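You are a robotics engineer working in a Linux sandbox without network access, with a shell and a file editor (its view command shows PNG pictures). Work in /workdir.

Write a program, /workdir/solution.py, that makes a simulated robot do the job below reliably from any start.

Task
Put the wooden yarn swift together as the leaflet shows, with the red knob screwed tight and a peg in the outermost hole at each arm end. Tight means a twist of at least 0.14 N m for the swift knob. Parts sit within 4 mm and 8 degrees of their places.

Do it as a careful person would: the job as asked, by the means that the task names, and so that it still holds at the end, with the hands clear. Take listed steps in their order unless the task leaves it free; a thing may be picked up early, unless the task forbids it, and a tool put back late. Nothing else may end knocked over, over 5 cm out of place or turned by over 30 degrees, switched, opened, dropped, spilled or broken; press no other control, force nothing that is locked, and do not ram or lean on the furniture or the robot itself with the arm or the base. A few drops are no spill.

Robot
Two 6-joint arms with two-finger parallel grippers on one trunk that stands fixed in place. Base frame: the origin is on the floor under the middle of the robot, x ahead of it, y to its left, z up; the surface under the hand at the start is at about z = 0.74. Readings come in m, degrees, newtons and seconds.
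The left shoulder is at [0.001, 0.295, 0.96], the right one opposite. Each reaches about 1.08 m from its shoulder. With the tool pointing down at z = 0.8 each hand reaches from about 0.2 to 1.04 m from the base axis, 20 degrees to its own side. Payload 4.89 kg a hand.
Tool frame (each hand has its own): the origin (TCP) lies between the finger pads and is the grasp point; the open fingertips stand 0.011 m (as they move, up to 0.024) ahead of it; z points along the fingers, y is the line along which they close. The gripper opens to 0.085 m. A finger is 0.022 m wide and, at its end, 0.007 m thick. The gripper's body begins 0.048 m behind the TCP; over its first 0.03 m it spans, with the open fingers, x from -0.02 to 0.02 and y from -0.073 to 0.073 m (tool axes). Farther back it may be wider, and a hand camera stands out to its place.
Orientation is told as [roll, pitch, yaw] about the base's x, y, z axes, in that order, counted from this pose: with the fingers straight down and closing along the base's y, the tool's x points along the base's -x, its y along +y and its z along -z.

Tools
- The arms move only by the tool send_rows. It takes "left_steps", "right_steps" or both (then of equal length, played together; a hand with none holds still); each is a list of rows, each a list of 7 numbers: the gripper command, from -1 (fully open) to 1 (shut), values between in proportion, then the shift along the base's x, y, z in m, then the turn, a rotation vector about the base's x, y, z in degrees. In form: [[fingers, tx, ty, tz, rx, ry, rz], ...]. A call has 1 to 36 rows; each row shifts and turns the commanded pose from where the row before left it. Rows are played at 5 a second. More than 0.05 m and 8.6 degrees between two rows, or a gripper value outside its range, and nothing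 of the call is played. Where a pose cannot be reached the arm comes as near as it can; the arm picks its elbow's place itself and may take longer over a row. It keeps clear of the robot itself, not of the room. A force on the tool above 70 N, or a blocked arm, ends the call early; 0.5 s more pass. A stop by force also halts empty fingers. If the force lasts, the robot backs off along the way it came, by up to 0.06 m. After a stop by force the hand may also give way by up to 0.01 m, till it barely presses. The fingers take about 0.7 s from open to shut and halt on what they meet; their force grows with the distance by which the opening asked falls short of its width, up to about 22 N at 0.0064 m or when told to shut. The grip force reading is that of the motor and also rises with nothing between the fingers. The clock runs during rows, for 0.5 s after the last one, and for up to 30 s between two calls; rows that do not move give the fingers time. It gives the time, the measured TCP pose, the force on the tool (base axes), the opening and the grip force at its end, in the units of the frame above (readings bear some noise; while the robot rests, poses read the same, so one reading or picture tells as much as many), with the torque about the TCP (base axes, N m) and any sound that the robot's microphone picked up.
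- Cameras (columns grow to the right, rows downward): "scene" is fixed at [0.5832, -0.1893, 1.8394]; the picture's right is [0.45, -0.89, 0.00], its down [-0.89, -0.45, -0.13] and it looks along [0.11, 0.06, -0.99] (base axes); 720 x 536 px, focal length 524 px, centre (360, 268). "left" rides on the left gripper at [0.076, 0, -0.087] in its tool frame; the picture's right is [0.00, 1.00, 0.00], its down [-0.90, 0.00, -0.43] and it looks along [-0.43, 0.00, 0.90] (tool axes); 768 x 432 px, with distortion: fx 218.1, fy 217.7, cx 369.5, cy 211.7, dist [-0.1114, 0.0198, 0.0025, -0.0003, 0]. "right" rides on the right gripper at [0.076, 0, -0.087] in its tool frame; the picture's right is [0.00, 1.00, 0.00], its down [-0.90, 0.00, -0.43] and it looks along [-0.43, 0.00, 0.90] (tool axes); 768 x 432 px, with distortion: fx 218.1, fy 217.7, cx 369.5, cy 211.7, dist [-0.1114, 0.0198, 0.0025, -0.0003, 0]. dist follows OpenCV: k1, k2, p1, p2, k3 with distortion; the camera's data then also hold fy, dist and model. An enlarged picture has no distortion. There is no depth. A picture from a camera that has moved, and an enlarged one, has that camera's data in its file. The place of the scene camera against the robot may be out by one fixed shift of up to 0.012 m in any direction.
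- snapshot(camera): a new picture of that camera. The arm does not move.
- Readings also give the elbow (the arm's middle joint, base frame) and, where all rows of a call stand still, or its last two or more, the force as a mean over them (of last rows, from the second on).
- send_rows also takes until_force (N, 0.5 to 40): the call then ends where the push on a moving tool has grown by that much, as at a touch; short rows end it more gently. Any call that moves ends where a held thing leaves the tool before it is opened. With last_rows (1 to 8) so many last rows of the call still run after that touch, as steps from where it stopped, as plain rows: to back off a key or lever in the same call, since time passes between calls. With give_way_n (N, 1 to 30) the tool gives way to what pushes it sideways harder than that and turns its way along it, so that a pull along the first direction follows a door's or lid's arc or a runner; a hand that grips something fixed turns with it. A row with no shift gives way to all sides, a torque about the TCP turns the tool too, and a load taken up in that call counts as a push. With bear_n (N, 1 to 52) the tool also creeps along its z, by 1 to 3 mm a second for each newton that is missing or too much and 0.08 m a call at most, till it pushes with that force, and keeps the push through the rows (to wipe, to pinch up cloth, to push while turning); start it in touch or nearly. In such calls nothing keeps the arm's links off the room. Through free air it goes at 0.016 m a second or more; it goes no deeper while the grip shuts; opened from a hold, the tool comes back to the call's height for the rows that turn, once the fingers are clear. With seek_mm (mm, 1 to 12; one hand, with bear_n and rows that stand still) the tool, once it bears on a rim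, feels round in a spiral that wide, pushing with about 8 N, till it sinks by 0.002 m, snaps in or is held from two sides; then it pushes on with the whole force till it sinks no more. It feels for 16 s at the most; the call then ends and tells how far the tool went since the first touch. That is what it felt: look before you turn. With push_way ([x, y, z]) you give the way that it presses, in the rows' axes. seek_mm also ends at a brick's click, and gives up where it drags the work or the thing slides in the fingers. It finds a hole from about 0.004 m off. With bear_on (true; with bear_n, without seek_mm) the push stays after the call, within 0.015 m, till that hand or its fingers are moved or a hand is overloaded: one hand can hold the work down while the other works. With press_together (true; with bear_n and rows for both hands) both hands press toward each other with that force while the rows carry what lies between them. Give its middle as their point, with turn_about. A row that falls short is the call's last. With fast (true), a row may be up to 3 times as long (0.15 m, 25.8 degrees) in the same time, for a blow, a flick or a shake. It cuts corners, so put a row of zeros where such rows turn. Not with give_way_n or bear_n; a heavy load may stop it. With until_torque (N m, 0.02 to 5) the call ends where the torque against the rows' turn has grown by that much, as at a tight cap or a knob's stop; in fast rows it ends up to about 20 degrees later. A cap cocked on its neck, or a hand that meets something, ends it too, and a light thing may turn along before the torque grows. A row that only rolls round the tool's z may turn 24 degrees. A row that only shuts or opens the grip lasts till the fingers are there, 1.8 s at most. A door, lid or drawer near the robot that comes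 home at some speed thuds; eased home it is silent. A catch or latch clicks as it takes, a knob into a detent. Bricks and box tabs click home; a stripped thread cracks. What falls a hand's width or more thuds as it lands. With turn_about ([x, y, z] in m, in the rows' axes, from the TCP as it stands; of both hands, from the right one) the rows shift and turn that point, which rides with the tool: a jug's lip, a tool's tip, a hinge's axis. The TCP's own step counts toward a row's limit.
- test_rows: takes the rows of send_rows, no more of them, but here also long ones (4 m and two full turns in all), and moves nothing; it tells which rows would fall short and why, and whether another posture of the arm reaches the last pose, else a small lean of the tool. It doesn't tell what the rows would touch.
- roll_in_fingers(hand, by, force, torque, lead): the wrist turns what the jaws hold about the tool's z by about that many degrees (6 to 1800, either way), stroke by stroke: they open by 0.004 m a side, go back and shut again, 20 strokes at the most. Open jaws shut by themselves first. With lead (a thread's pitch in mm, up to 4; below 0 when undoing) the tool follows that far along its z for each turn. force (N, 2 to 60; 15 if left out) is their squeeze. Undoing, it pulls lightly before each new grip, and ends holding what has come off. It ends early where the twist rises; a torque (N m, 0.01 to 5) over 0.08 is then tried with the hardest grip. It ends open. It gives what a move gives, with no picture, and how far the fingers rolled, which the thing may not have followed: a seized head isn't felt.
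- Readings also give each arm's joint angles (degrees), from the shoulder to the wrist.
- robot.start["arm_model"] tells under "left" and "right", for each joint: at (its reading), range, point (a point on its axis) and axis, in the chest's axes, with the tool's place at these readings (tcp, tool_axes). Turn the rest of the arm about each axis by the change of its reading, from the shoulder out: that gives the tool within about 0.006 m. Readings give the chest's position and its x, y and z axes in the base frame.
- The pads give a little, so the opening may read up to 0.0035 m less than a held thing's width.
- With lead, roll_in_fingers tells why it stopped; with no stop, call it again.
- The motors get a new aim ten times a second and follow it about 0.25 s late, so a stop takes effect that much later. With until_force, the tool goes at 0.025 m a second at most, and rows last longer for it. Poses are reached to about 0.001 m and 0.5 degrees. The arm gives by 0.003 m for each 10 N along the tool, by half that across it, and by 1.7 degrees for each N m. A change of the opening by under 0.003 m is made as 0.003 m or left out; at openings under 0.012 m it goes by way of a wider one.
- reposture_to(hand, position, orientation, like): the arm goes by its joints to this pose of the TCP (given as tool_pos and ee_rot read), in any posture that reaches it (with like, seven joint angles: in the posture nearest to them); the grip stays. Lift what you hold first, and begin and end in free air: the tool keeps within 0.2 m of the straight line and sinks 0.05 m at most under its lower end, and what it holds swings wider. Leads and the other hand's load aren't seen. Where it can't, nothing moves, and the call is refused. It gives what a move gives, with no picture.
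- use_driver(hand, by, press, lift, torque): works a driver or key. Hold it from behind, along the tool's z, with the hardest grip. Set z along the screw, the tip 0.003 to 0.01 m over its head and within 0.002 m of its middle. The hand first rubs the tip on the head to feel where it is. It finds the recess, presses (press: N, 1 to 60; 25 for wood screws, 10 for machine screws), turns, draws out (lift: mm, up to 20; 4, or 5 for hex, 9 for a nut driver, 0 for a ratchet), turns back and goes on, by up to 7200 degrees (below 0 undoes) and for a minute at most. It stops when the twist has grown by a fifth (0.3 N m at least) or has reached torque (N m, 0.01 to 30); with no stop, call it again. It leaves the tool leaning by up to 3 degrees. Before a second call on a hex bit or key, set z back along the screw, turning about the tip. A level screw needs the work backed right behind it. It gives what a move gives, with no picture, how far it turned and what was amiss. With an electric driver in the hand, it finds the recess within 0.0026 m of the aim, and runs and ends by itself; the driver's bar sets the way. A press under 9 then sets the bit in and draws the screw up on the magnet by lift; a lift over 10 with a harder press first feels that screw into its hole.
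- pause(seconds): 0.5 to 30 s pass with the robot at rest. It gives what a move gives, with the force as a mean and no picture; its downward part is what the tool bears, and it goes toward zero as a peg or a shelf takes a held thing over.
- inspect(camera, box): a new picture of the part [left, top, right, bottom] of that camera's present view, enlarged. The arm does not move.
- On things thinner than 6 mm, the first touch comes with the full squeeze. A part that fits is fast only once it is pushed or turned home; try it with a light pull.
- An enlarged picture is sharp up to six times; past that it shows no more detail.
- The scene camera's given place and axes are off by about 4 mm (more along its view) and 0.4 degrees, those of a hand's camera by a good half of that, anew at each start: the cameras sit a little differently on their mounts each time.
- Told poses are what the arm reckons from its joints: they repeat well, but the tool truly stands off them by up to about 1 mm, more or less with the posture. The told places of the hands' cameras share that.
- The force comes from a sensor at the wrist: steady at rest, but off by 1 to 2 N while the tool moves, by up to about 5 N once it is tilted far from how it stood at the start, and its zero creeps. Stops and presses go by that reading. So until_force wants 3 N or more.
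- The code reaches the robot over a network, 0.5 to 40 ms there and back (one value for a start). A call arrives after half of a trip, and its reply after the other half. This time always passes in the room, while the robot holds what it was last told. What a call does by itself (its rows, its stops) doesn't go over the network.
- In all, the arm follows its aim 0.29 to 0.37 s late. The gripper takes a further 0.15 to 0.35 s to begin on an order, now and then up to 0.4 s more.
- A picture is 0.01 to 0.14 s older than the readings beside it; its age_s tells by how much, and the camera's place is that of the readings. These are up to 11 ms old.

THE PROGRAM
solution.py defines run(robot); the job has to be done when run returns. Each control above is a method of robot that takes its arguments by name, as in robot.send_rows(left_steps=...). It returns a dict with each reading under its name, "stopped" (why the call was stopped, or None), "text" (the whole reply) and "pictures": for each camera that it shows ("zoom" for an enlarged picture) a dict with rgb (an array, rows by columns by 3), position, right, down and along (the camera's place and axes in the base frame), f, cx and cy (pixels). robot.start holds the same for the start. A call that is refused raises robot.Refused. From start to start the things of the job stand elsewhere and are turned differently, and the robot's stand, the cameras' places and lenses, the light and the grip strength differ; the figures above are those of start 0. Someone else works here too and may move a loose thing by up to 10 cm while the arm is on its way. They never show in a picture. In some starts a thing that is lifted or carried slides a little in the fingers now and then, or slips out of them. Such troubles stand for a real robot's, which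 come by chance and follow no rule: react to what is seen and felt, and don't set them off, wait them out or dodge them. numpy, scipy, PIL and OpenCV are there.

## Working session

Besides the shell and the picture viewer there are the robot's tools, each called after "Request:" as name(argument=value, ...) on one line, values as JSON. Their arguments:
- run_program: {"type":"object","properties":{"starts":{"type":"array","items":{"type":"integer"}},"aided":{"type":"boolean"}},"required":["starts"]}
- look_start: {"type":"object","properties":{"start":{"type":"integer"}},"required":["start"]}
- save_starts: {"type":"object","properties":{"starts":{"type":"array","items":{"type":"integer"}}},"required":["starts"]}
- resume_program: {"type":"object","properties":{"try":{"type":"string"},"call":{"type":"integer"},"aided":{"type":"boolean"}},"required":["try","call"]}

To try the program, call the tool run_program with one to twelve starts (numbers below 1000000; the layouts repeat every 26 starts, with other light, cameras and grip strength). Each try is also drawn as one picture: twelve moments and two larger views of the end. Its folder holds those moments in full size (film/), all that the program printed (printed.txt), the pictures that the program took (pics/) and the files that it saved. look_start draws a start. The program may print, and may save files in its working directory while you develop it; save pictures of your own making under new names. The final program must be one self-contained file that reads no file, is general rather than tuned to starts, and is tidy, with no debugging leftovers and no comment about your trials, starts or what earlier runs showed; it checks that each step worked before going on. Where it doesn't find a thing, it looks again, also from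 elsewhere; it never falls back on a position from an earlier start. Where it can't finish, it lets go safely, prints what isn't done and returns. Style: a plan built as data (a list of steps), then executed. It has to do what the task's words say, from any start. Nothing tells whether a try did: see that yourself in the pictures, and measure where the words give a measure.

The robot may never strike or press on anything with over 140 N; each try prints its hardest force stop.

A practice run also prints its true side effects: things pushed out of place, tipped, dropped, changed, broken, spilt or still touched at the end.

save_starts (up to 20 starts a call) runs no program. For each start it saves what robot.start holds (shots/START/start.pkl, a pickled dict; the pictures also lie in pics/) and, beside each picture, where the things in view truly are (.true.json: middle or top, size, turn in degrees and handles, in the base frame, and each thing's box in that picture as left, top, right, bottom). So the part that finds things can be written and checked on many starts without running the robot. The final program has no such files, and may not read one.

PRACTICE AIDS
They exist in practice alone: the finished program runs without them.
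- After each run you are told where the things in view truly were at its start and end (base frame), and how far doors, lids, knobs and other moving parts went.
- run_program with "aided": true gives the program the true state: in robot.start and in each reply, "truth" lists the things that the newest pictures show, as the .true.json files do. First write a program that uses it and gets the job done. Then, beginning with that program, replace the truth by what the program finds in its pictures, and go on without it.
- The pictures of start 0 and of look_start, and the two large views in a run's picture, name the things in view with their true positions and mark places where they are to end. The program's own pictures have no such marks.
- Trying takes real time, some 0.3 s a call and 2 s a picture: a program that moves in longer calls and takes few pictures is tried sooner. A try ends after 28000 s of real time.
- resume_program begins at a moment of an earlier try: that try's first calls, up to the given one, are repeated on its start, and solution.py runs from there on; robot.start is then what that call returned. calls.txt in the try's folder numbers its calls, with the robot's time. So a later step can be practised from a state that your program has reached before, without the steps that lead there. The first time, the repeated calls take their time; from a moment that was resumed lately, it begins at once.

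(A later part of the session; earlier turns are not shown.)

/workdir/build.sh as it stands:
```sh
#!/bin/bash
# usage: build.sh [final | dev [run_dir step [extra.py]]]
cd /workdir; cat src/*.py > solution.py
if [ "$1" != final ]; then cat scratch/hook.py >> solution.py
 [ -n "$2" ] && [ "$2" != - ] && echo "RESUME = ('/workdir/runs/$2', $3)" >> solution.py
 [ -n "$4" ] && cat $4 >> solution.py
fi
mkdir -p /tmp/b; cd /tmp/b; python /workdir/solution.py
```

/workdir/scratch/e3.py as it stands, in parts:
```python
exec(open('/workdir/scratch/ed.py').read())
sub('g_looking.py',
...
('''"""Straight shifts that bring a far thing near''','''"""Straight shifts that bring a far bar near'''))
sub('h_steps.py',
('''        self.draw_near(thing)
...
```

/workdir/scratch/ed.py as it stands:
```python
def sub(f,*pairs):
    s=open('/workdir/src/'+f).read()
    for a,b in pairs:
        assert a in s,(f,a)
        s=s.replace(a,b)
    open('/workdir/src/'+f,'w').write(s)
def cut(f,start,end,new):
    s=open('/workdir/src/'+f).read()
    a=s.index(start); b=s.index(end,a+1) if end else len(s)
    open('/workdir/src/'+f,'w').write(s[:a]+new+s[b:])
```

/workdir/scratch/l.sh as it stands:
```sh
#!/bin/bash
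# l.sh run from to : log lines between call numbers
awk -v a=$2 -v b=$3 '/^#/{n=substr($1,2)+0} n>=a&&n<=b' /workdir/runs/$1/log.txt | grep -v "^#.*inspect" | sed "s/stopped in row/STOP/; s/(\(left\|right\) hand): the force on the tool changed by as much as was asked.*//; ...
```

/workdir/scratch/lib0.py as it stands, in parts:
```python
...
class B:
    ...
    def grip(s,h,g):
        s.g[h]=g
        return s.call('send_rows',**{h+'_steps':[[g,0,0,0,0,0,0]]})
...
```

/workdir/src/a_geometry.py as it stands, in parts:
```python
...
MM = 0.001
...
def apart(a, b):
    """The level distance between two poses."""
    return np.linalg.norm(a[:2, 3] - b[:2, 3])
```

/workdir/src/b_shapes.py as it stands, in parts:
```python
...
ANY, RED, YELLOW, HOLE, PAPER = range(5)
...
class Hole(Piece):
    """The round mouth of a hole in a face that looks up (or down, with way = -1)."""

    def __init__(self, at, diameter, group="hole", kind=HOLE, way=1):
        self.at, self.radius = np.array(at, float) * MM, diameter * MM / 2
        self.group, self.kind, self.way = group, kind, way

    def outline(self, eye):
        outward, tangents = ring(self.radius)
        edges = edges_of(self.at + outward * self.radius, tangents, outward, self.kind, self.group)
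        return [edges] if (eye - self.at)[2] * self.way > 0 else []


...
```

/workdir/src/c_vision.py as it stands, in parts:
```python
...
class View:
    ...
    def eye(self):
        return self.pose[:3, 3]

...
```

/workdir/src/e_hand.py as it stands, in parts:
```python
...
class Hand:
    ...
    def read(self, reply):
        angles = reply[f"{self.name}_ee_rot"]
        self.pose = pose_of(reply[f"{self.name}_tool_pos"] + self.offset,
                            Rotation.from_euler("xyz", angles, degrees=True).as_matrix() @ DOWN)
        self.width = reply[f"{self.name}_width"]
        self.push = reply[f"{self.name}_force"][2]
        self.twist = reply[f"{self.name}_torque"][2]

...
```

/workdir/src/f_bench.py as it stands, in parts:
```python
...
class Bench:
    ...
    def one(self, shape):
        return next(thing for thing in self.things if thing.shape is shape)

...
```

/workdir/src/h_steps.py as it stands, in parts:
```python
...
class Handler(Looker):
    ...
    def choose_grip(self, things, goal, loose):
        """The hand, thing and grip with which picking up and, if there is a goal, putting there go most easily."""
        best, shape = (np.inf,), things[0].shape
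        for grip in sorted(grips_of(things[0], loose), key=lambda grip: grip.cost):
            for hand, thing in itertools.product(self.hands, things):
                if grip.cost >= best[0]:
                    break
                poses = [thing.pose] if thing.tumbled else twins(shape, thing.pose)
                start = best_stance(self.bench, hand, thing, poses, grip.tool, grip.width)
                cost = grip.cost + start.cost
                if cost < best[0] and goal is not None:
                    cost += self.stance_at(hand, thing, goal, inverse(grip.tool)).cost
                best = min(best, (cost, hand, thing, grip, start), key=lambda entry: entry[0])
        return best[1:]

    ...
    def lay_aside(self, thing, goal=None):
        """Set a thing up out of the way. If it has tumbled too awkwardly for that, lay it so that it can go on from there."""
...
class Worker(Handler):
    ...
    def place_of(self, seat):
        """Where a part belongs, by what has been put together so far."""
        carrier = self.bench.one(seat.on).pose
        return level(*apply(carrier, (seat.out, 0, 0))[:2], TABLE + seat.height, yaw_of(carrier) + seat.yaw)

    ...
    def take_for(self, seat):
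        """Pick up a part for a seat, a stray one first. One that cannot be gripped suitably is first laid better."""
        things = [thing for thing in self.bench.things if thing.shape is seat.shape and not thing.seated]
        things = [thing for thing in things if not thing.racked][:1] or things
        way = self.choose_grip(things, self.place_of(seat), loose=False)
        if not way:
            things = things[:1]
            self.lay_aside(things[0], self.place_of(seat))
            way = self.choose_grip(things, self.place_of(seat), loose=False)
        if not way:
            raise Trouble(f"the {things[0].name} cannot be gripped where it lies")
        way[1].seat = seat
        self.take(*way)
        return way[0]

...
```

View /workdir/scratch/a.png

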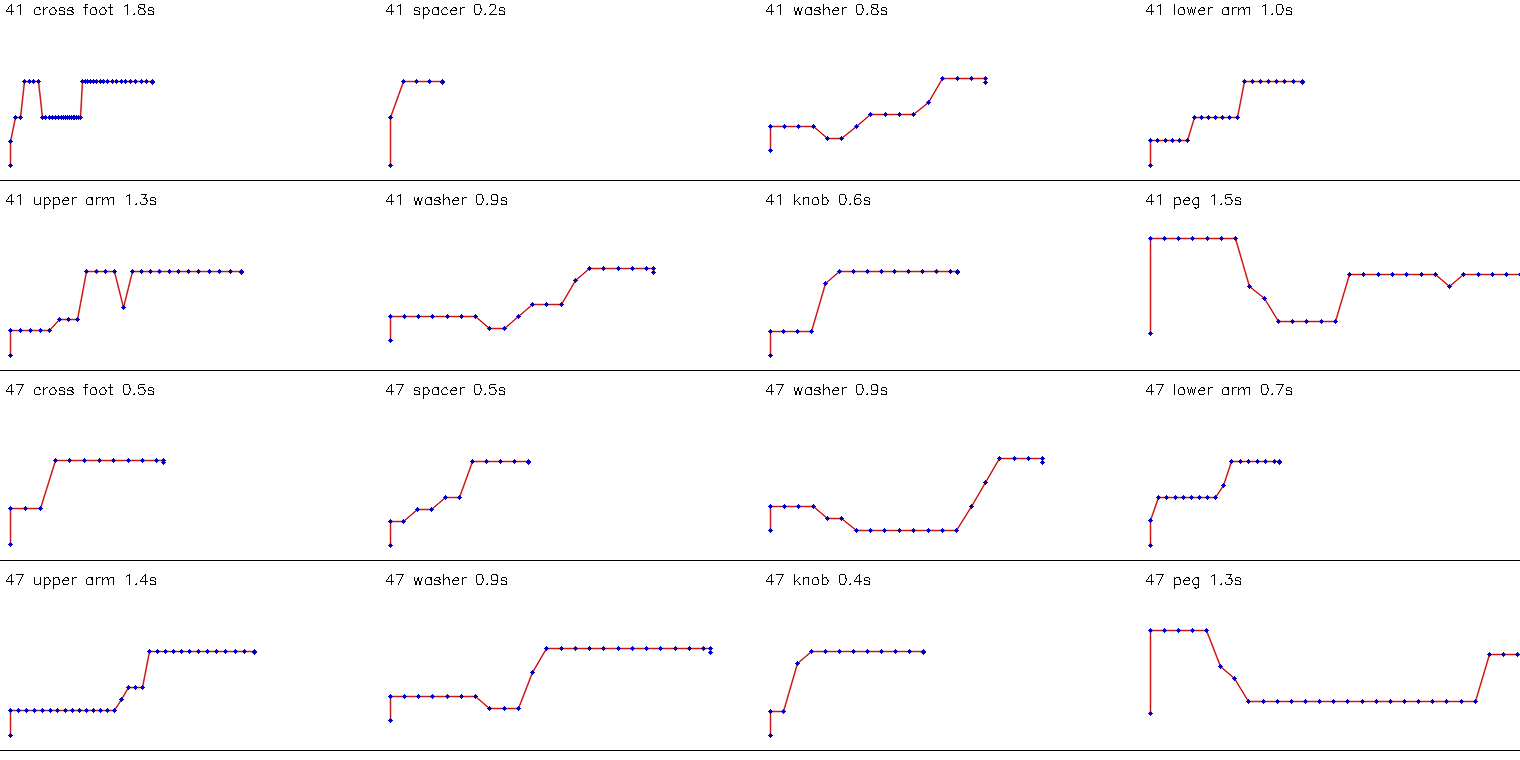

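```bash
cd /workdir && python - <<'E'
exec(open('scratch/ed.py').read())
sub('h_steps.py', ('''        """The hand, thing and grip with which picking up and, if there is a goal, putting there go most easily."""''',
 '''        """The hand, thing and grip with which picking up and, if there is a goal, putting there go most easily.

        Of like things, the earlier ones in the list are preferred.
        """'''),
 ("            for hand, thing in itertools.product(self.hands, things):\n", "            for hand, (rank, thing) in itertools.product(self.hands, enumerate(things)):\n"),
 ("                cost = grip.cost + start.cost\n", "                cost = grip.cost + start.cost + 0.4 * rank\n"),
 ('''        """Pick up a part for a seat, a stray one first. One that cannot be gripped suitably is first laid better."""
        things = [thing for thing in self.bench.things if thing.shape is seat.shape and not thing.seated]
        things = [thing for thing in things if not thing.racked][:1] or things
        way = self.choose_grip(things, self.place_of(seat), loose=False)
        if not way:
            things = things[:1]
            self.lay_aside(things[0], self.place_of(seat))
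            way = self.choose_grip(things, self.place_of(seat), loose=False)
''', '''        """Pick up a part for a seat: a stray one, else a near one. If no grip suits, it is first laid better."""
        goal = self.place_of(seat)
        things = [thing for thing in self.bench.things if thing.shape is seat.shape and not thing.seated]
        things.sort(key=lambda thing: apart(thing.pose, goal))
        things = [thing for thing in things if not thing.racked][:1] or things
        way = self.choose_grip(things, goal, loose=False)
        if not way:
            things = things[:1]
            self.lay_aside(things[0], goal)
            way = self.choose_grip(things, goal, loose=False)
'''))
sub('b_shapes.py', ('''    """The round mouth of a hole in a face that looks up (or down, with way = -1)."""

    def __init__(self, at, diameter, group="hole", kind=HOLE, way=1):
        self.at, self.radius = np.array(at, float) * MM, diameter * MM / 2
        self.group, self.kind, self.way = group, kind, way
''', '''    """The round mouth of a hole in a face that looks up."""

    def __init__(self, at, diameter, group="hole", kind=HOLE):
        self.at, self.radius = np.array(at, float) * MM, diameter * MM / 2
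        self.group, self.kind = group, kind
'''), ("        return [edges] if (eye - self.at)[2] * self.way > 0 else []", "        return [edges] if eye[2] > self.at[2] else []"))
E
python scratch/t32.py && ./build.sh dev
```

```text
(no output)
```

Request:
run_program(starts=[52,53,54,55,56,57,58,59,60,61,62,47])

```text
start 52: the program ran to its end; ended at 933 s after 340 calls; force stops 0; side effects: none; picture: runs/057_start52/film.png
truly, at the start (base frame, m): 
truly, at the end (base frame, m): swift foot with axle middle [0.771, -0.032, 0.781], turned -75.0 degrees; swift cross foot middle [0.772, -0.032, 0.752], turned -165.0 degrees; swift hub middle [0.771, -0.032, 0.775], turned -103.0 degrees; swift arm middle [0.772, -0.032, 0.798], turned -30.0 degrees; swift arm middle [0.771, -0.032, 0.798], turned -120.0 degrees; yarn peg middle [0.936, -0.128, 0.843], turned -32.0 degrees; yarn peg middle [0.607, 0.063, 0.842], turned -1.0 degrees; yarn peg middle [0.867, 0.132, 0.843], turned 0.0 degrees; yarn peg middle [0.676, -0.197, 0.843], turned -50.0 degrees; brass washer middle [0.771, -0.032, 0.787], turned -73.0 degrees; brass washer middle [0.771, -0.032, 0.808], turned -75.0 degrees; swift knob middle [0.771, -0.032, 0.824], turned 59.0 degrees
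   WRENCH 0.21
== end 17 (call 335, t 923.4, real 1693)

start 53: the program ran to its end; ended at 1035 s after 370 calls; force stops 0; side effects: none; picture: runs/057_start53/film.png
truly, at the start (base frame, m): 
truly, at the end (base frame, m): swift foot with axle middle [0.719, -0.142, 0.781], turned 134.0 degrees; swift cross foot middle [0.719, -0.141, 0.752], turned -136.0 degrees; swift hub middle [0.719, -0.142, 0.775], turned 22.0 degrees; swift arm middle [0.719, -0.141, 0.798], turned 179.0 degrees; swift arm middle [0.719, -0.142, 0.798], turned 89.0 degrees; yarn peg middle [0.909, -0.144, 0.842], turned -32.0 degrees; yarn peg middle [0.528, -0.138, 0.842], turned -23.0 degrees; yarn peg middle [0.722, 0.048, 0.843], turned -2.0 degrees; yarn peg middle [0.716, -0.332, 0.842], turned 105.0 degrees; brass washer middle [0.719, -0.142, 0.808], turned -77.0 degrees; swift knob middle [0.719, -0.142, 0.824], turned -105.0 degrees
   WRENCH 0.21
Trouble: the peg slipped out of the fingers
== RECOVER call 310 t 880.8
   SEEK192 PEG guess [ 762.  -332.5] -> [ 797.5 -343.3  748. ] yaw -260.9 sl 89.9 tilt 90 score 0.99 4s
== end 17 (call 365, t 1026.2, real 1874)

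start 54: the program ran to its end; ended at 899 s after 321 calls; force stops 0; side effects: none; picture: runs/057_start54/film.png
truly, at the start (base frame, m): 
truly, at the end (base frame, m): swift foot with axle middle [0.718, -0.115, 0.781], turned 133.0 degrees; swift cross foot middle [0.718, -0.114, 0.752], turned 44.0 degrees; swift hub middle [0.718, -0.115, 0.775], turned 1.0 degrees; swift arm middle [0.717, -0.114, 0.798], turned 0.0 degrees; swift arm middle [0.718, -0.114, 0.798], turned 90.0 degrees; yarn peg middle [0.907, -0.115, 0.843], turned -31.0 degrees; yarn peg middle [0.527, -0.113, 0.842], turned -10.0 degrees; yarn peg middle [0.718, 0.075, 0.843], turned -12.0 degrees; yarn peg middle [0.717, -0.305, 0.843], turned -71.0 degrees; brass washer middle [0.718, -0.114, 0.787], turned -76.0 degrees; brass washer middle [0.718, -0.115, 0.808], turned -76.0 degrees; swift knob middle [0.718, -0.115, 0.824], turned 161.0 degrees
   WRENCH 0.19
== end 17 (call 316, t 890.1, real 1644)

start 55: the program ran to its end; ended at 914 s after 326 calls; force stops 0; side effects: none; picture: runs/057_start55/film.png
truly, at the start (base frame, m): 
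truly, at the end (base frame, m): swift foot with axle middle [0.751, -0.124, 0.781], turned -45.0 degrees; swift cross foot middle [0.751, -0.124, 0.752], turned 45.0 degrees; swift hub middle [0.751, -0.124, 0.775], turned -146.0 degrees; swift arm middle [0.751, -0.124, 0.798], turned -180.0 degrees; swift arm middle [0.751, -0.124, 0.798], turned 90.0 degrees; yarn peg middle [0.941, -0.123, 0.842], turned -32.0 degrees; yarn peg middle [0.56, -0.125, 0.842], turned 3.0 degrees; yarn peg middle [0.75, 0.066, 0.842], turned 0.0 degrees; yarn peg middle [0.753, -0.314, 0.842], turned -59.0 degrees; brass washer middle [0.751, -0.124, 0.787], turned -75.0 degrees; brass washer middle [0.751, -0.124, 0.808], turned -60.0 degrees; swift knob middle [0.751, -0.124, 0.824], turned 13.0 degrees
   WRENCH 0.20
== end 17 (call 321, t 904.5, real 1739)

start 56: the program ran to its end; ended at 1016 s after 361 calls; force stops 0; side effects: none; picture: runs/057_start56/film.png
truly, at the start (base frame, m): 
truly, at the end (base frame, m): 
Trouble: the cross foot does not go into its place
== RECOVER call 113 t 283.8
Trouble: the cross foot does not go into its place
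== RECOVER call 186 t 510.9
Trouble: the cross foot does not go into its place
== RECOVER call 261 t 752.3
Trouble: the swift is not where it was
== RECOVER call 296 t 835.4
Trouble: the swift is not where it was
FAILED in step 5 call 347: <run_path>.Stuck: one step kept going wrong

start 57: the program ran to its end; ended at 1170 s after 460 calls; force stops 0; side effects: none; picture: runs/057_start57/film.png
truly, at the start (base frame, m): 
truly, at the end (base frame, m): swift foot with axle middle [0.736, -0.083, 0.781], turned -53.0 degrees; swift cross foot middle [0.736, -0.083, 0.752], turned 37.0 degrees; swift hub middle [0.736, -0.084, 0.775], turned 39.0 degrees; swift arm middle [0.735, -0.083, 0.798], turned 172.0 degrees; swift arm middle [0.736, -0.084, 0.798], turned 82.0 degrees; yarn peg middle [0.924, -0.111, 0.842], turned -22.0 degrees; yarn peg middle [0.545, -0.056, 0.843], turned 7.0 degrees; yarn peg middle [0.763, 0.105, 0.843], turned 2.0 degrees; yarn peg middle [0.708, -0.273, 0.843], turned -58.0 degrees; brass washer middle [0.736, -0.084, 0.808], turned -98.0 degrees; swift knob middle [0.736, -0.083, 0.824], turned -113.0 degrees
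Trouble: the lower arm slipped out of the fingers
== RECOVER call 46 t 96.2
   SEEK88 LOWER_ARM guess [735.  147.5] -> [736.7 148.1 740. ] yaw 105.7 sl 0.0 tilt 0 score 0.94 5s
Trouble: the lower arm slipped out of the fingers
== RECOVER call 74 t 147.7
   SEEK108 LOWER_ARM guess [735. 145.] -> [735.3 146.6 740. ] yaw 105.7 sl 0.0 tilt 0 score 0.93 6s
Trouble: the washer slipped out of the fingers
== RECOVER call 256 t 531.1
   SEEK204 WASHER guess [ 807.5 -117.5] -> [783.7 -86.2 808.3] yaw 21.4 sl 4.6 tilt 5 score 0.92 4s
Trouble: the washer slipped out of the fingers
== RECOVER call 286 t 587.8
   SEEK218 WASHER guess [ 802.5 -107.5] -> [782.  -79.5 808.3] yaw 31.1 sl 4.6 tilt 5 score 0.93 4s
   WRENCH 0.22
== end 17 (call 455, t 1160.6, real 2065)

start 58: the program ran to its end; ended at 951 s after 360 calls; force stops 0; side effects: none; picture: runs/057_start58/film.png
truly, at the start (base frame, m): 
truly, at the end (base frame, m): swift foot with axle middle [0.741, 0.001, 0.781], turned -81.0 degrees; swift cross foot middle [0.741, 0.001, 0.752], turned -171.0 degrees; swift hub middle [0.741, 0.001, 0.775], turned 125.0 degrees; swift arm middle [0.74, 0.001, 0.798], turned -40.0 degrees; swift arm middle [0.74, 0.0, 0.798], turned 50.0 degrees; yarn peg middle [0.886, -0.122, 0.842], turned -21.0 degrees; yarn peg middle [0.595, 0.124, 0.842], turned 10.0 degrees; yarn peg middle [0.864, 0.146, 0.842], turned 8.0 degrees; yarn peg middle [0.617, -0.145, 0.842], turned -64.0 degrees; brass washer middle [0.741, 0.001, 0.787], turned -62.0 degrees; brass washer middle [0.74, 0.0, 0.808], turned -66.0 degrees; swift knob middle [0.741, 0.001, 0.824], turned 139.0 degrees
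Trouble: the cross foot is not where it was
== RECOVER call 91 t 196.6
   SEEK93 CROSS_FOOT guess [852.5 165. ] -> [853.1 162.9 740. ] yaw 83.3 sl 0.0 tilt 0 score 0.95 5s
   WRENCH 0.23
== end 17 (call 355, t 941.1, real 1631)

start 59: the program ran to its end; ended at 902 s after 344 calls; force stops 0; side effects: none; picture: runs/057_start59/film.png
truly, at the start (base frame, m): 
truly, at the end (base frame, m): swift foot with axle middle [0.734, -0.084, 0.781], turned 120.0 degrees; swift cross foot middle [0.734, -0.084, 0.752], turned -150.0 degrees; swift hub middle [0.734, -0.084, 0.775], turned 47.0 degrees; swift arm middle [0.734, -0.084, 0.798], turned -15.0 degrees; swift arm middle [0.734, -0.084, 0.798], turned 75.0 degrees; yarn peg middle [0.917, -0.134, 0.843], turned -26.0 degrees; yarn peg middle [0.551, -0.035, 0.842], turned -5.0 degrees; yarn peg middle [0.783, 0.099, 0.843], turned -16.0 degrees; yarn peg middle [0.684, -0.268, 0.842], turned -55.0 degrees; brass washer middle [0.734, -0.084, 0.787], turned -69.0 degrees; brass washer middle [0.734, -0.084, 0.808], turned -68.0 degrees; swift knob middle [0.734, -0.084, 0.824], turned 176.0 degrees
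Trouble: the spacer is not where it was
== RECOVER call 106 t 223.3
   SEEK100 SPACER guess [957.5 335. ] -> [961.2 337.5 740. ] yaw -0.0 sl 0.0 tilt 0 score 0.95 5s
   WRENCH 0.20
== end 17 (call 339, t 893.2, real 1660)

start 60: the program ran to its end; ended at 1023 s after 359 calls; force stops 0; side effects: none; picture: runs/057_start60/film.png
truly, at the start (base frame, m): 
truly, at the end (base frame, m): swift foot with axle middle [0.804, -0.017, 0.781], turned 133.0 degrees; swift cross foot middle [0.804, -0.017, 0.752], turned 44.0 degrees; swift hub middle [0.804, -0.016, 0.775], turned -147.0 degrees; swift arm middle [0.805, -0.016, 0.798], turned 178.0 degrees; swift arm middle [0.805, -0.016, 0.798], turned 88.0 degrees; yarn peg middle [0.995, -0.024, 0.842], turned -33.0 degrees; yarn peg middle [0.616, -0.008, 0.842], turned -136.0 degrees; yarn peg middle [0.812, 0.174, 0.843], turned -3.0 degrees; yarn peg middle [0.797, -0.206, 0.843], turned -68.0 degrees; brass washer middle [0.804, -0.017, 0.787], turned -77.0 degrees; brass washer middle [0.804, -0.016, 0.808], turned -76.0 degrees; swift knob middle [0.804, -0.017, 0.824], turned -118.0 degrees
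   WRENCH 0.21
== end 17 (call 354, t 1012.9, real 1806)

start 61: the program ran to its end; ended at 1296 s after 475 calls; force stops 0; side effects: none; picture: runs/057_start61/film.png
truly, at the start (base frame, m): 
truly, at the end (base frame, m): swift foot with axle middle [0.799, -0.04, 0.781], turned 45.0 degrees; swift cross foot middle [0.799, -0.04, 0.752], turned 136.0 degrees; swift hub middle [0.799, -0.039, 0.775], turned 5.0 degrees; swift arm middle [0.799, -0.04, 0.798], turned -90.0 degrees; swift arm middle [0.799, -0.04, 0.798], turned 0.0 degrees; yarn peg middle [0.989, -0.04, 0.843], turned -42.0 degrees; yarn peg middle [0.799, -0.231, 0.842], turned -162.0 degrees; yarn peg middle [0.8, 0.149, 0.843], turned -72.0 degrees; yarn peg middle [0.609, -0.04, 0.842], turned -144.0 degrees; brass washer middle [0.799, -0.04, 0.808], turned -74.0 degrees; swift knob middle [0.799, -0.04, 0.824], turned 105.0 degrees
   WRENCH 0.21
   TWIST False left -3.1
   TWIST False left -3.1
   TWIST False left -3.3
Trouble: the peg does not go into its hole
== RECOVER call 328 t 912.9
   TWIST False left 3.5
Trouble: the peg is not in its place
== RECOVER call 385 t 1052.7
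   SEEK235 PEG guess [608.1 -40.5] -> [609.7 -40.9 789. ] yaw 0.0 sl 0.0 tilt 0 score 0.73 5s
== end 17 (call 470, t 1284.7, real 2470)

start 62: the program ran to its end; ended at 909 s after 319 calls; force stops 0; side effects: none; picture: runs/057_start62/film.png
truly, at the start (base frame, m): 
truly, at the end (base frame, m): swift foot with axle middle [0.713, -0.106, 0.781], turned 134.0 degrees; swift cross foot middle [0.713, -0.105, 0.752], turned -136.0 degrees; swift hub middle [0.713, -0.106, 0.775], turned 124.0 degrees; swift arm middle [0.712, -0.106, 0.798], turned -1.0 degrees; swift arm middle [0.713, -0.106, 0.798], turned 89.0 degrees; yarn peg middle [0.903, -0.11, 0.842], turned -34.0 degrees; yarn peg middle [0.522, -0.102, 0.842], turned -10.0 degrees; yarn peg middle [0.716, 0.084, 0.843], turned -1.0 degrees; yarn peg middle [0.709, -0.296, 0.842], turned -49.0 degrees; brass washer middle [0.713, -0.106, 0.787], turned -76.0 degrees; brass washer middle [0.713, -0.106, 0.808], turned -76.0 degrees; swift knob middle [0.713, -0.106, 0.824], turned -97.0 degrees; peg block middle [0.749, -0.515, 0.751], turned -76.0 degrees
   WRENCH 0.19
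== end 17 (call 314, t 899.8, real 1661)

start 47: the program ran to its end; ended at 940 s after 318 calls; force stops 0; side effects: none; picture: runs/057_start47/film.png
truly, at the start (base frame, m): 
truly, at the end (base frame, m): swift foot with axle middle [0.777, -0.028, 0.781], turned 135.0 degrees; swift cross foot middle [0.777, -0.028, 0.752], turned -134.0 degrees; swift hub middle [0.777, -0.027, 0.775], turned -121.0 degrees; swift arm middle [0.777, -0.028, 0.798], turned -180.0 degrees; swift arm middle [0.777, -0.028, 0.798], turned 90.0 degrees; yarn peg middle [0.967, -0.028, 0.842], turned -40.0 degrees; yarn peg middle [0.587, -0.029, 0.842], turned -14.0 degrees; yarn peg middle [0.777, -0.218, 0.842], turned -20.0 degrees; yarn peg middle [0.777, 0.163, 0.842], turned -44.0 degrees; brass washer middle [0.776, -0.028, 0.787], turned -76.0 degrees; brass washer middle [0.777, -0.028, 0.808], turned -80.0 degrees; swift knob middle [0.777, -0.028, 0.824], turned 69.0 degrees
   WRENCH 0.22
== end 17 (call 313, t 928.4, real 1855)
```

```bash
cd /workdir; grep -n "^==\|CALIB\|GRIP\|VERIFY" runs/057_start56/log.txt | head -50 | cut -c1-200; scratch/l.sh 057_start56 44 92 210
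```

```text
1:== 0 find the parts (call 0, t 0, real 0)
13:   VERIFY rack 0.83
19:   VERIFY lower arm 0.94
25:   VERIFY upper arm 0.96
31:   VERIFY cross foot 0.97
37:   VERIFY pin foot 0.90
41:   VERIFY knob 0.77
45:   VERIFY spacer 0.95
46:== 1 check the cameras (call 12, t 10.1, real 51)
78:   CALIB [-2.2  2.2 -4.7] [-0.11, -0.26, -0.1] bar [637.4 115.  740.8] yaw 88.8 sl 0.0 [0.78, 0.96, 0.93, 0.93, 0.91, 0.89]
110:   CALIB [ 2.1 -1.2 -2.3] [-0.14, -0.29, -0.06] bar [ 635.1 -351.8  740.6] yaw 96.7 sl 0.0 [0.63, 0.97, 0.82, 0.95, 0.95, 0.98]
111:== 2 gather the parts (call 38, t 77.5, real 112)
112:   GRIP 0.0s None
127:== 3 make room (call 50, t 109.5, real 134)
128:== 4 set out the foot with the pin (call 50, t 109.5, real 134)
129:   GRIP 0.0s ('right', 'pin foot', 'cost', 0.0, np.float64(0.1), 'open', 50, '[ 893.2 -237.1  766. ] yaw 149.1 sl 0.0')
151:== 5 lay the cross foot over it (call 65, t 139.9, real 158)
152:   GRIP 0.2s ('left', 'cross foot', 'cost', 0.0, np.float64(0.8), 'open', 50, '[903.  135.5 765.4] yaw -103.3 sl 0.0')
229:== RECOVER call 113 t 283.8
257:   VERIFY rack 0.84
263:   VERIFY lower arm 0.93
269:   VERIFY upper arm 0.96
275:   VERIFY cross foot 0.98
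279:   VERIFY knob 0.81
281:   VERIFY spacer 0.12
285:   VERIFY spacer 0.93
286:   GRIP 0.1s ('left', 'cross foot', 'cost', 0.0, np.float64(0.1), 'open', 50, '[925.3 239.5 766. ] yaw 139.8 sl 0.0')
370:== RECOVER call 186 t 510.9
395:   VERIFY rack 0.83
401:   VERIFY lower arm 0.92
407:   VERIFY upper arm 0.97
413:   VERIFY cross foot 0.97
417:   VERIFY knob 0.81
421:   VERIFY spacer 0.93
422:   GRIP 0.0s ('left', 'cross foot', 'cost', 1.0, np.float64(1.3), 'open', 50, '[868.2 285.3 766.8] yaw -39.6 sl 12.0')
507:== RECOVER call 261 t 752.3
534:   VERIFY rack 0.82
540:   VERIFY lower arm 0.92
546:   VERIFY upper arm 0.97
552:   VERIFY cross foot 0.98
556:   VERIFY knob 0.80
560:   VERIFY spacer 0.93
561:   GRIP 0.0s ('left', 'cross foot', 'cost', 1.0, np.float64(1.3), 'open', 50, '[868.8 285.1 766.8] yaw -39.2 sl 12.0')
579:== RECOVER call 296 t 835.4
606:   VERIFY rack 0.84
612:   VERIFY lower arm 0.94
618:   VERIFY upper arm 0.96
624:   VERIFY cross foot 0.97
628:   VERIFY knob 0.80
632:   VERIFY spacer 0.93
#44 t96.6 l 6r d[0.7 0.1 0.3] -> [969.1 38.8 801.9] [0.2, -32.0, -13.5] w60.3 F[0.3, 2.2, 0.9] T[-0.3, 0.17, -0.14] e41.4
#45 t100.2 l 19r d[0. 0. -27.2] uf4.0 -> [969.1 39. 785.8] [0.1, -32.0, -13.4] w60.3 F[0.2, 2.0, 2.0] T[-0.34, 0.14, -0.12] STOP 15 
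#46 t102.5 l 8r d[0. 0. 0.] {'bear_n': 9.9, 'push_way': [0, 0, -1]} -> [969.1 38.8 785.5] [0.1, -32.3, -13.4] w60.7 F[-1.0, 2.2, 10.3] T[-0.28, 0.22, -0.11] e41.4
#47 t106.1 l 15r d[-76.6 64.3 0. ] {'bear_n': 9.9, 'push_way': [0, 0, -1]} -> [894.1 102.1 785.6] [0.0, -32.6, -13.4] w60.7 F[2.8, -1.6, 9.4] T[-0.32, 0.07, -0.14] e70.4
#48 t108.2 l 7r d[0. 0. 45.] -> [892.7 103.6 824.9] [0.2, -32.2, -13.5] w84.7 F[0.5, 1.7, 0.4] T[-0.25, 0.16, -0.11] e70.7
#49 t109.5 l 3r d[-0.2 -0.3 5.9] -> [892. 103.1 831.2] [-0.3, -31.9, -13.3] w84.7 F[0.4, 2.1, 0.8] T[-0.29, 0.17, -0.14] e70.6
 fit62 CROSS_FOOT #50 [895. 101.5 739.4] yaw -103.3 sl 0.0 d[0.8 0.6 -0.6] score 0.86 hole:0.73 notch:0.96 side:0.89
== 3 make room (call 50, t 109.5, real 134)
== 4 set out the foot with the pin (call 50, t 109.5, real 134)
 GRIP 0.0s ('right', 'pin foot', 'cost', 0.0, (0.1), 'open', 50, '[893.2 -237.1 766. ] yaw 149.1 sl 0.0')
#51 t114.3 l 18r d[-392.5 416.7 220. ] -> [500.1 519.6 1050.8] [-0.1, 0.0, 0.0] w84.7 F[-0.1, -0.3, -0.1] T[0.06, -0.02, -0.02] e110.0
#52 t119.6 r 19r d[393.2 442.9 -239. ] -> [891.9 -236.5 812. ] [0.2, -0.3, -31.1] w66.2 F[-0.5, -0.1, 0.0] T[0.02, -0.06, -0.02] e48.3
 fit63 PIN_FOOT #53 [861.5 -220.2 739.6] yaw 149.1 sl 0.0 d[0.1 0.2 -0.4] score 0.98 lip:0.96 notch:0.97 pin:0.99 side:1.00
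#54 t121.7 r 6r d[-0.4 -1.6 -10.4] -> [891.5 -238.6 801.9] [0.2, -0.3, -31.1] w50.3 F[0.0, 0.0, 0.9] T[0.01, -0.01, -0.01] e48.9
#55 t124.5 r 11r d[0. 0. -35.3] uf5 -> [891.6 -238.6 766.4] [0.2, -0.3, -31.1] w50.3 F[-0.4, 0.1, 0.5] T[-0.01, -0.05, 0.0] e50.0
#56 t126.7 r 1r d[0. 0. 0.] -> [891.7 -238.5 766.5] [0.2, -0.4, -31.1] w35.9 F[-0.2, -0.7, 0.6] T[0.0, -0.11, 0.01] e50.0
#57 t128.1 r 4r d[0. 0. 15.] -> [891.7 -238.5 781.3] [0.2, -0.4, -31.1] w35.9 F[-0.2, -0.3, -2.9] T[0.02, -0.09, -0.03] e49.8
#58 t131.1 r 11r d[-89. 130.3 29.9] -> [802.8 -108.2 811.6] [0.0, -0.3, -59.9] w35.9 F[0.1, -0.8, -2.0] T[0.08, -0.04, 0.0] e62.1
 fit64 PIN_FOOT #59 [784.4 -77. 784.9] yaw -59.8 sl 0.2 d[-0.5 0.6 -0.2] score 0.97 lip:0.96 notch:1.00 pin:1.00 side:0.92
 fit65 PIN_FOOT #59 [784.4 -77. 785. ] yaw -59.8 sl 0.3 d[-0. 0. 0.2] score 0.97 lip:0.96 notch:1.00 pin:1.00 side:0.92
 HOLD [35.8 -0.2 25.9] [0.1 0.3 -0. ]
#60 t132.5 r 3r d[0.4 -0.6 -9.8] -> [803.6 -108.7 801.6] [0.0, -0.3, -59.9] w35.9 F[-0.5, -0.3, -1.6] T[0.02, -0.1, 0.0] e62.3
#61 t135.3 r 10r d[0. 0. -27.] uf4.0 -> [803.5 -108.7 777.7] [0.0, -0.1, -59.9] w35.9 F[-1.0, -0.2, -0.1] T[0.13, -0.06, 0.03] STOP 10 
#62 t136.6 r 2r d[0. 0. -3.] uf4.0 -> [803.6 -108.6 777.3] [0.1, 0.1, -59.8] w35.9 F[0.0, -0.1, 0.4] T[0.04, -0.02, 0.0] STOP 2 
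 LOWER left 10.6 of 45
#63 t137.9 r 1r d[0. 0. 0.] -> [803.5 -108.5 777.4] [0.3, -0.4, -59.8] w49.2 F[0.0, 0.0, 0.2] T[0.01, -0.02, -0.02] e63.2
#64 t139.9 r 7r d[0. 0. 45.] -> [802.6 -108.8 822.5] [0.3, -0.4, -59.8] w49.2 F[-0.3, -0.1, -0.4] T[0.02, -0.05, -0.02] e62.0
 fit66 PIN_FOOT #65 [786.1 -83. 740.2] yaw -58.3 sl 0.0 d[-0.5 -0.7 0.2] score 0.51 lip:0.62 notch:0.61 pin:0.41 side:0.38
== 5 lay the cross foot over it (call 65, t 139.9, real 158)
 GRIP 0.2s ('left', 'cross foot', 'cost', 0.0, (0.8), 'open', 50, '[903. 135.5 765.4] yaw -103.3 sl 0.0')
#66 t145.0 r 20r d[-303.6 -571.4 228.3] -> [498.8 -679.8 1051.2] [-0.2, -0.6, -0.3] w49.2 F[-0.4, 0.0, -0.4] T[0.02, -0.06, -0.02] e102.6
#67 t149.8 l 18r d[403. -384.5 -239.6] -> [903.6 135.1 811.2] [-0.3, 0.1, 76.7] w65.9 F[-0.4, -0.1, -0.2] T[0.0, -0.05, 0.0] e32.4
 fit67 CROSS_FOOT #68 [894.6 101.5 740.5] yaw -103.3 sl 0.0 d[-0.3 0. 1.1] score 1.00 hole:1.00 side:1.00
#69 t151.9 l 6r d[-0.9 0.4 -10. ] -> [902.7 136.2 801.7] [-0.3, 0.1, 76.7] w50.0 F[-0.3, 0.1, 0.1] T[-0.03, -0.05, 0.0] e33.5
#70 t153.8 l 6r d[-0. -0.7 -0.5] -> [902.7 135.6 800.8] [-0.3, 0.1, 76.7] w50.0 F[0.0, -0.1, 0.3] T[0.01, 0.0, 0.0] e33.5
#71 t156.4 l 10r d[0. 0. -34.6] uf5 -> [903.3 135.3 765.7] [-0.3, 0.1, 76.7] w50.0 F[0.0, 0.4, 0.1] T[-0.05, -0.01, 0.0] e34.6
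#72 t158.3 l 1r d[0. 0. 0.] -> [903.2 135.3 765.6] [-0.3, 0.1, 76.7] w35.9 F[-0.4, 0.1, 0.2] T[0.01, -0.06, 0.01] e34.7
#73 t159.8 l 4r d[0. 0. 15.] -> [903.2 135.3 780.7] [-0.2, 0.0, 76.7] w35.9 F[-0.4, 0.3, -1.5] T[-0.01, -0.06, 0.0] e34.1
#74 t169.7 l 36r d[-152.1 -177.7 84. ] -> [750.3 -41.8 864.8] [0.0, -0.3, -124.5] w35.9 F[-0.3, 0.4, -1.6] T[-0.11, -0.01, 0.0] e52.0
#75 t171.8 l 7r d[-17.9 -20.9 -1.7] -> [731.7 -62.4 863.1] [-0.2, -0.2, -148.3] w35.9 F[0.1, -0.2, -1.6] T[0.0, 0.05, 0.0] e52.9
 fit68 CROSS_FOOT #76 [761.6 -43.8 838.1] yaw -148.3 sl 0.1 d[0.3 0.5 1.2] score 0.96 hole:0.96 side:0.95
 fit69 CROSS_FOOT #76 [762.1 -43.7 836.8] yaw -147.9 sl 2.0 d[0.5 0.1 -1.3] score 0.75 hole:0.79 side:0.70
 HOLD [36. -0.1 25.4] [-0.1 2.4 -0.3]
 fit70 GROUP #77 [785.6 -85. 740.3] yaw -58.3 sl 0.0 d[0.2 -0.7 0.1] score 0.47 lip:0.73 notch:0.49 pin:0.46 side:0.21
 fit71 PIN #77 [785.4 -84.3 740. ] yaw -58.3 sl 0.0 d[-0.2 0.7 -0. ] score 0.54 pin:0.54
#78 t174.5 l 7r d[23. -39.6 1.5] -> [754.5 -101.7 864.8] [-0.3, -2.4, -148.3] w35.9 F[-0.6, 0.1, -1.7] T[-0.05, -0.03, 0.01] e35.6
#79 t176.4 l 6r d[1.3 -1.1 -21.8] -> [757.5 -102.8 847.6] [-0.1, -1.7, -148.1] w35.9 F[-1.6, 1.4, 7.1] T[0.12, -0.26, 0.06] e36.6
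#80 t178.4 l 6r d[-1.8 0.2 -4.6] -> [754.9 -102.9 838.6] [-0.3, -3.0, -148.8] w35.9 F[-0.3, 0.2, -1.4] T[-0.05, -0.01, -0.01] e36.8
#81 t180.3 l 6r d[0.8 0.3 4.4] -> [754.9 -102.7 843.5] [0.0, -2.4, -148.8] w35.9 F[-0.4, -0.3, -0.1] T[0.05, -0.05, 0.0] e37.5
#82 t182.1 l 6r d[0.4 0.1 -0.3] -> [755.5 -102.1 843.4] [0.0, -2.3, -148.8] w35.9 F[-0.9, 0.7, 1.7] T[0.0, -0.14, 0.02] e37.6
#83 t183.4 l 8r d[0. 0. -9.4] uf4.0 -> [755.4 -102.3 843.2] [0.1, -2.0, -148.7] w35.9 F[-0.1, -0.2, 0.2] T[0.02, -0.03, 0.0] STOP 4 
 LOWER left 75.5 of 71
#84 t184.9 l 4r d[0. 0. 9.8] -> [755.1 -102.4 853. ] [0.1, -2.1, -148.7] w35.9 F[-0.8, -0.1, -2.1] T[-0.02, -0.07, 0.0] e37.2
#85 t186.8 l 6r d[-23. 37.4 12. ] -> [731.7 -65.1 864.6] [-0.3, -2.8, -148.7] w35.9 F[-0.3, -0.4, -1.6] T[0.02, 0.01, -0.01] e50.5
 fit72 CROSS_FOOT #86 [766.9 -43.9 846.9] yaw -148.8 sl 7.8 d[5.5 3.6 10.2] score 0.64 hole:0.29 side:0.98
 fit73 CROSS_FOOT #86 [756.9 -52.1 837.7] yaw -149.1 sl 6.4 d[3.2 1.9 1. ] score 0.54 hole:0.50 side:0.57
 HOLD [42.1 -0.4 14.8] [-0.3 10.8 0.1]
 fit74 GROUP #87 [785.3 -84.2 740.1] yaw -58.7 sl 0.0 d[0.1 0.2 0.1] score 0.57 lip:0.91 notch:0.48 pin:0.52 side:0.37
 fit75 PIN #87 [785.3 -84.1 740. ] yaw -58.7 sl 0.0 d[-0. 0. -0.] score 0.53 pin:0.53
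#88 t189.5 l 7r d[20.3 -39.7 -4.4] -> [753.2 -104.3 860.2] [-0.4, -11.1, -148.7] w35.9 F[-0.9, -0.5, -1.3] T[0.04, -0.1, 0.0] e27.8
#89 t191.3 l 6r d[-0.6 -0.2 -21.5] -> [752.7 -103.8 842.5] [-0.3, -10.5, -148.6] w35.9 F[-1.6, 1.0, 5.5] T[0.19, -0.26, 0.07] e30.5
#90 t193.2 l 6r d[-0.1 -0.8 -4. ] -> [752.8 -104.5 837.8] [-0.4, -10.9, -148.5] w35.9 F[-1.9, 0.9, 5.7] T[0.18, -0.3, 0.06] e30.2
#91 t195.3 l 7r d[0. 0. -8.3] uf4.0 -> [752.4 -105.5 828.6] [-0.5, -11.3, -148.6] w35.9 F[-1.3, -0.3, -0.1] T[0.05, -0.21, 0.01] STOP 7 
#92 t196.5 l 17r d[0. 0. -49.4] uf4.0 -> [752.9 -105.6 828.1] [-0.5, -11.3, -148.6] w35.9 F[-0.3, -0.8, -0.6] T[0.08, -0.06, -0.02] STOP 3 
 LOWER left 64.9 of 71
```

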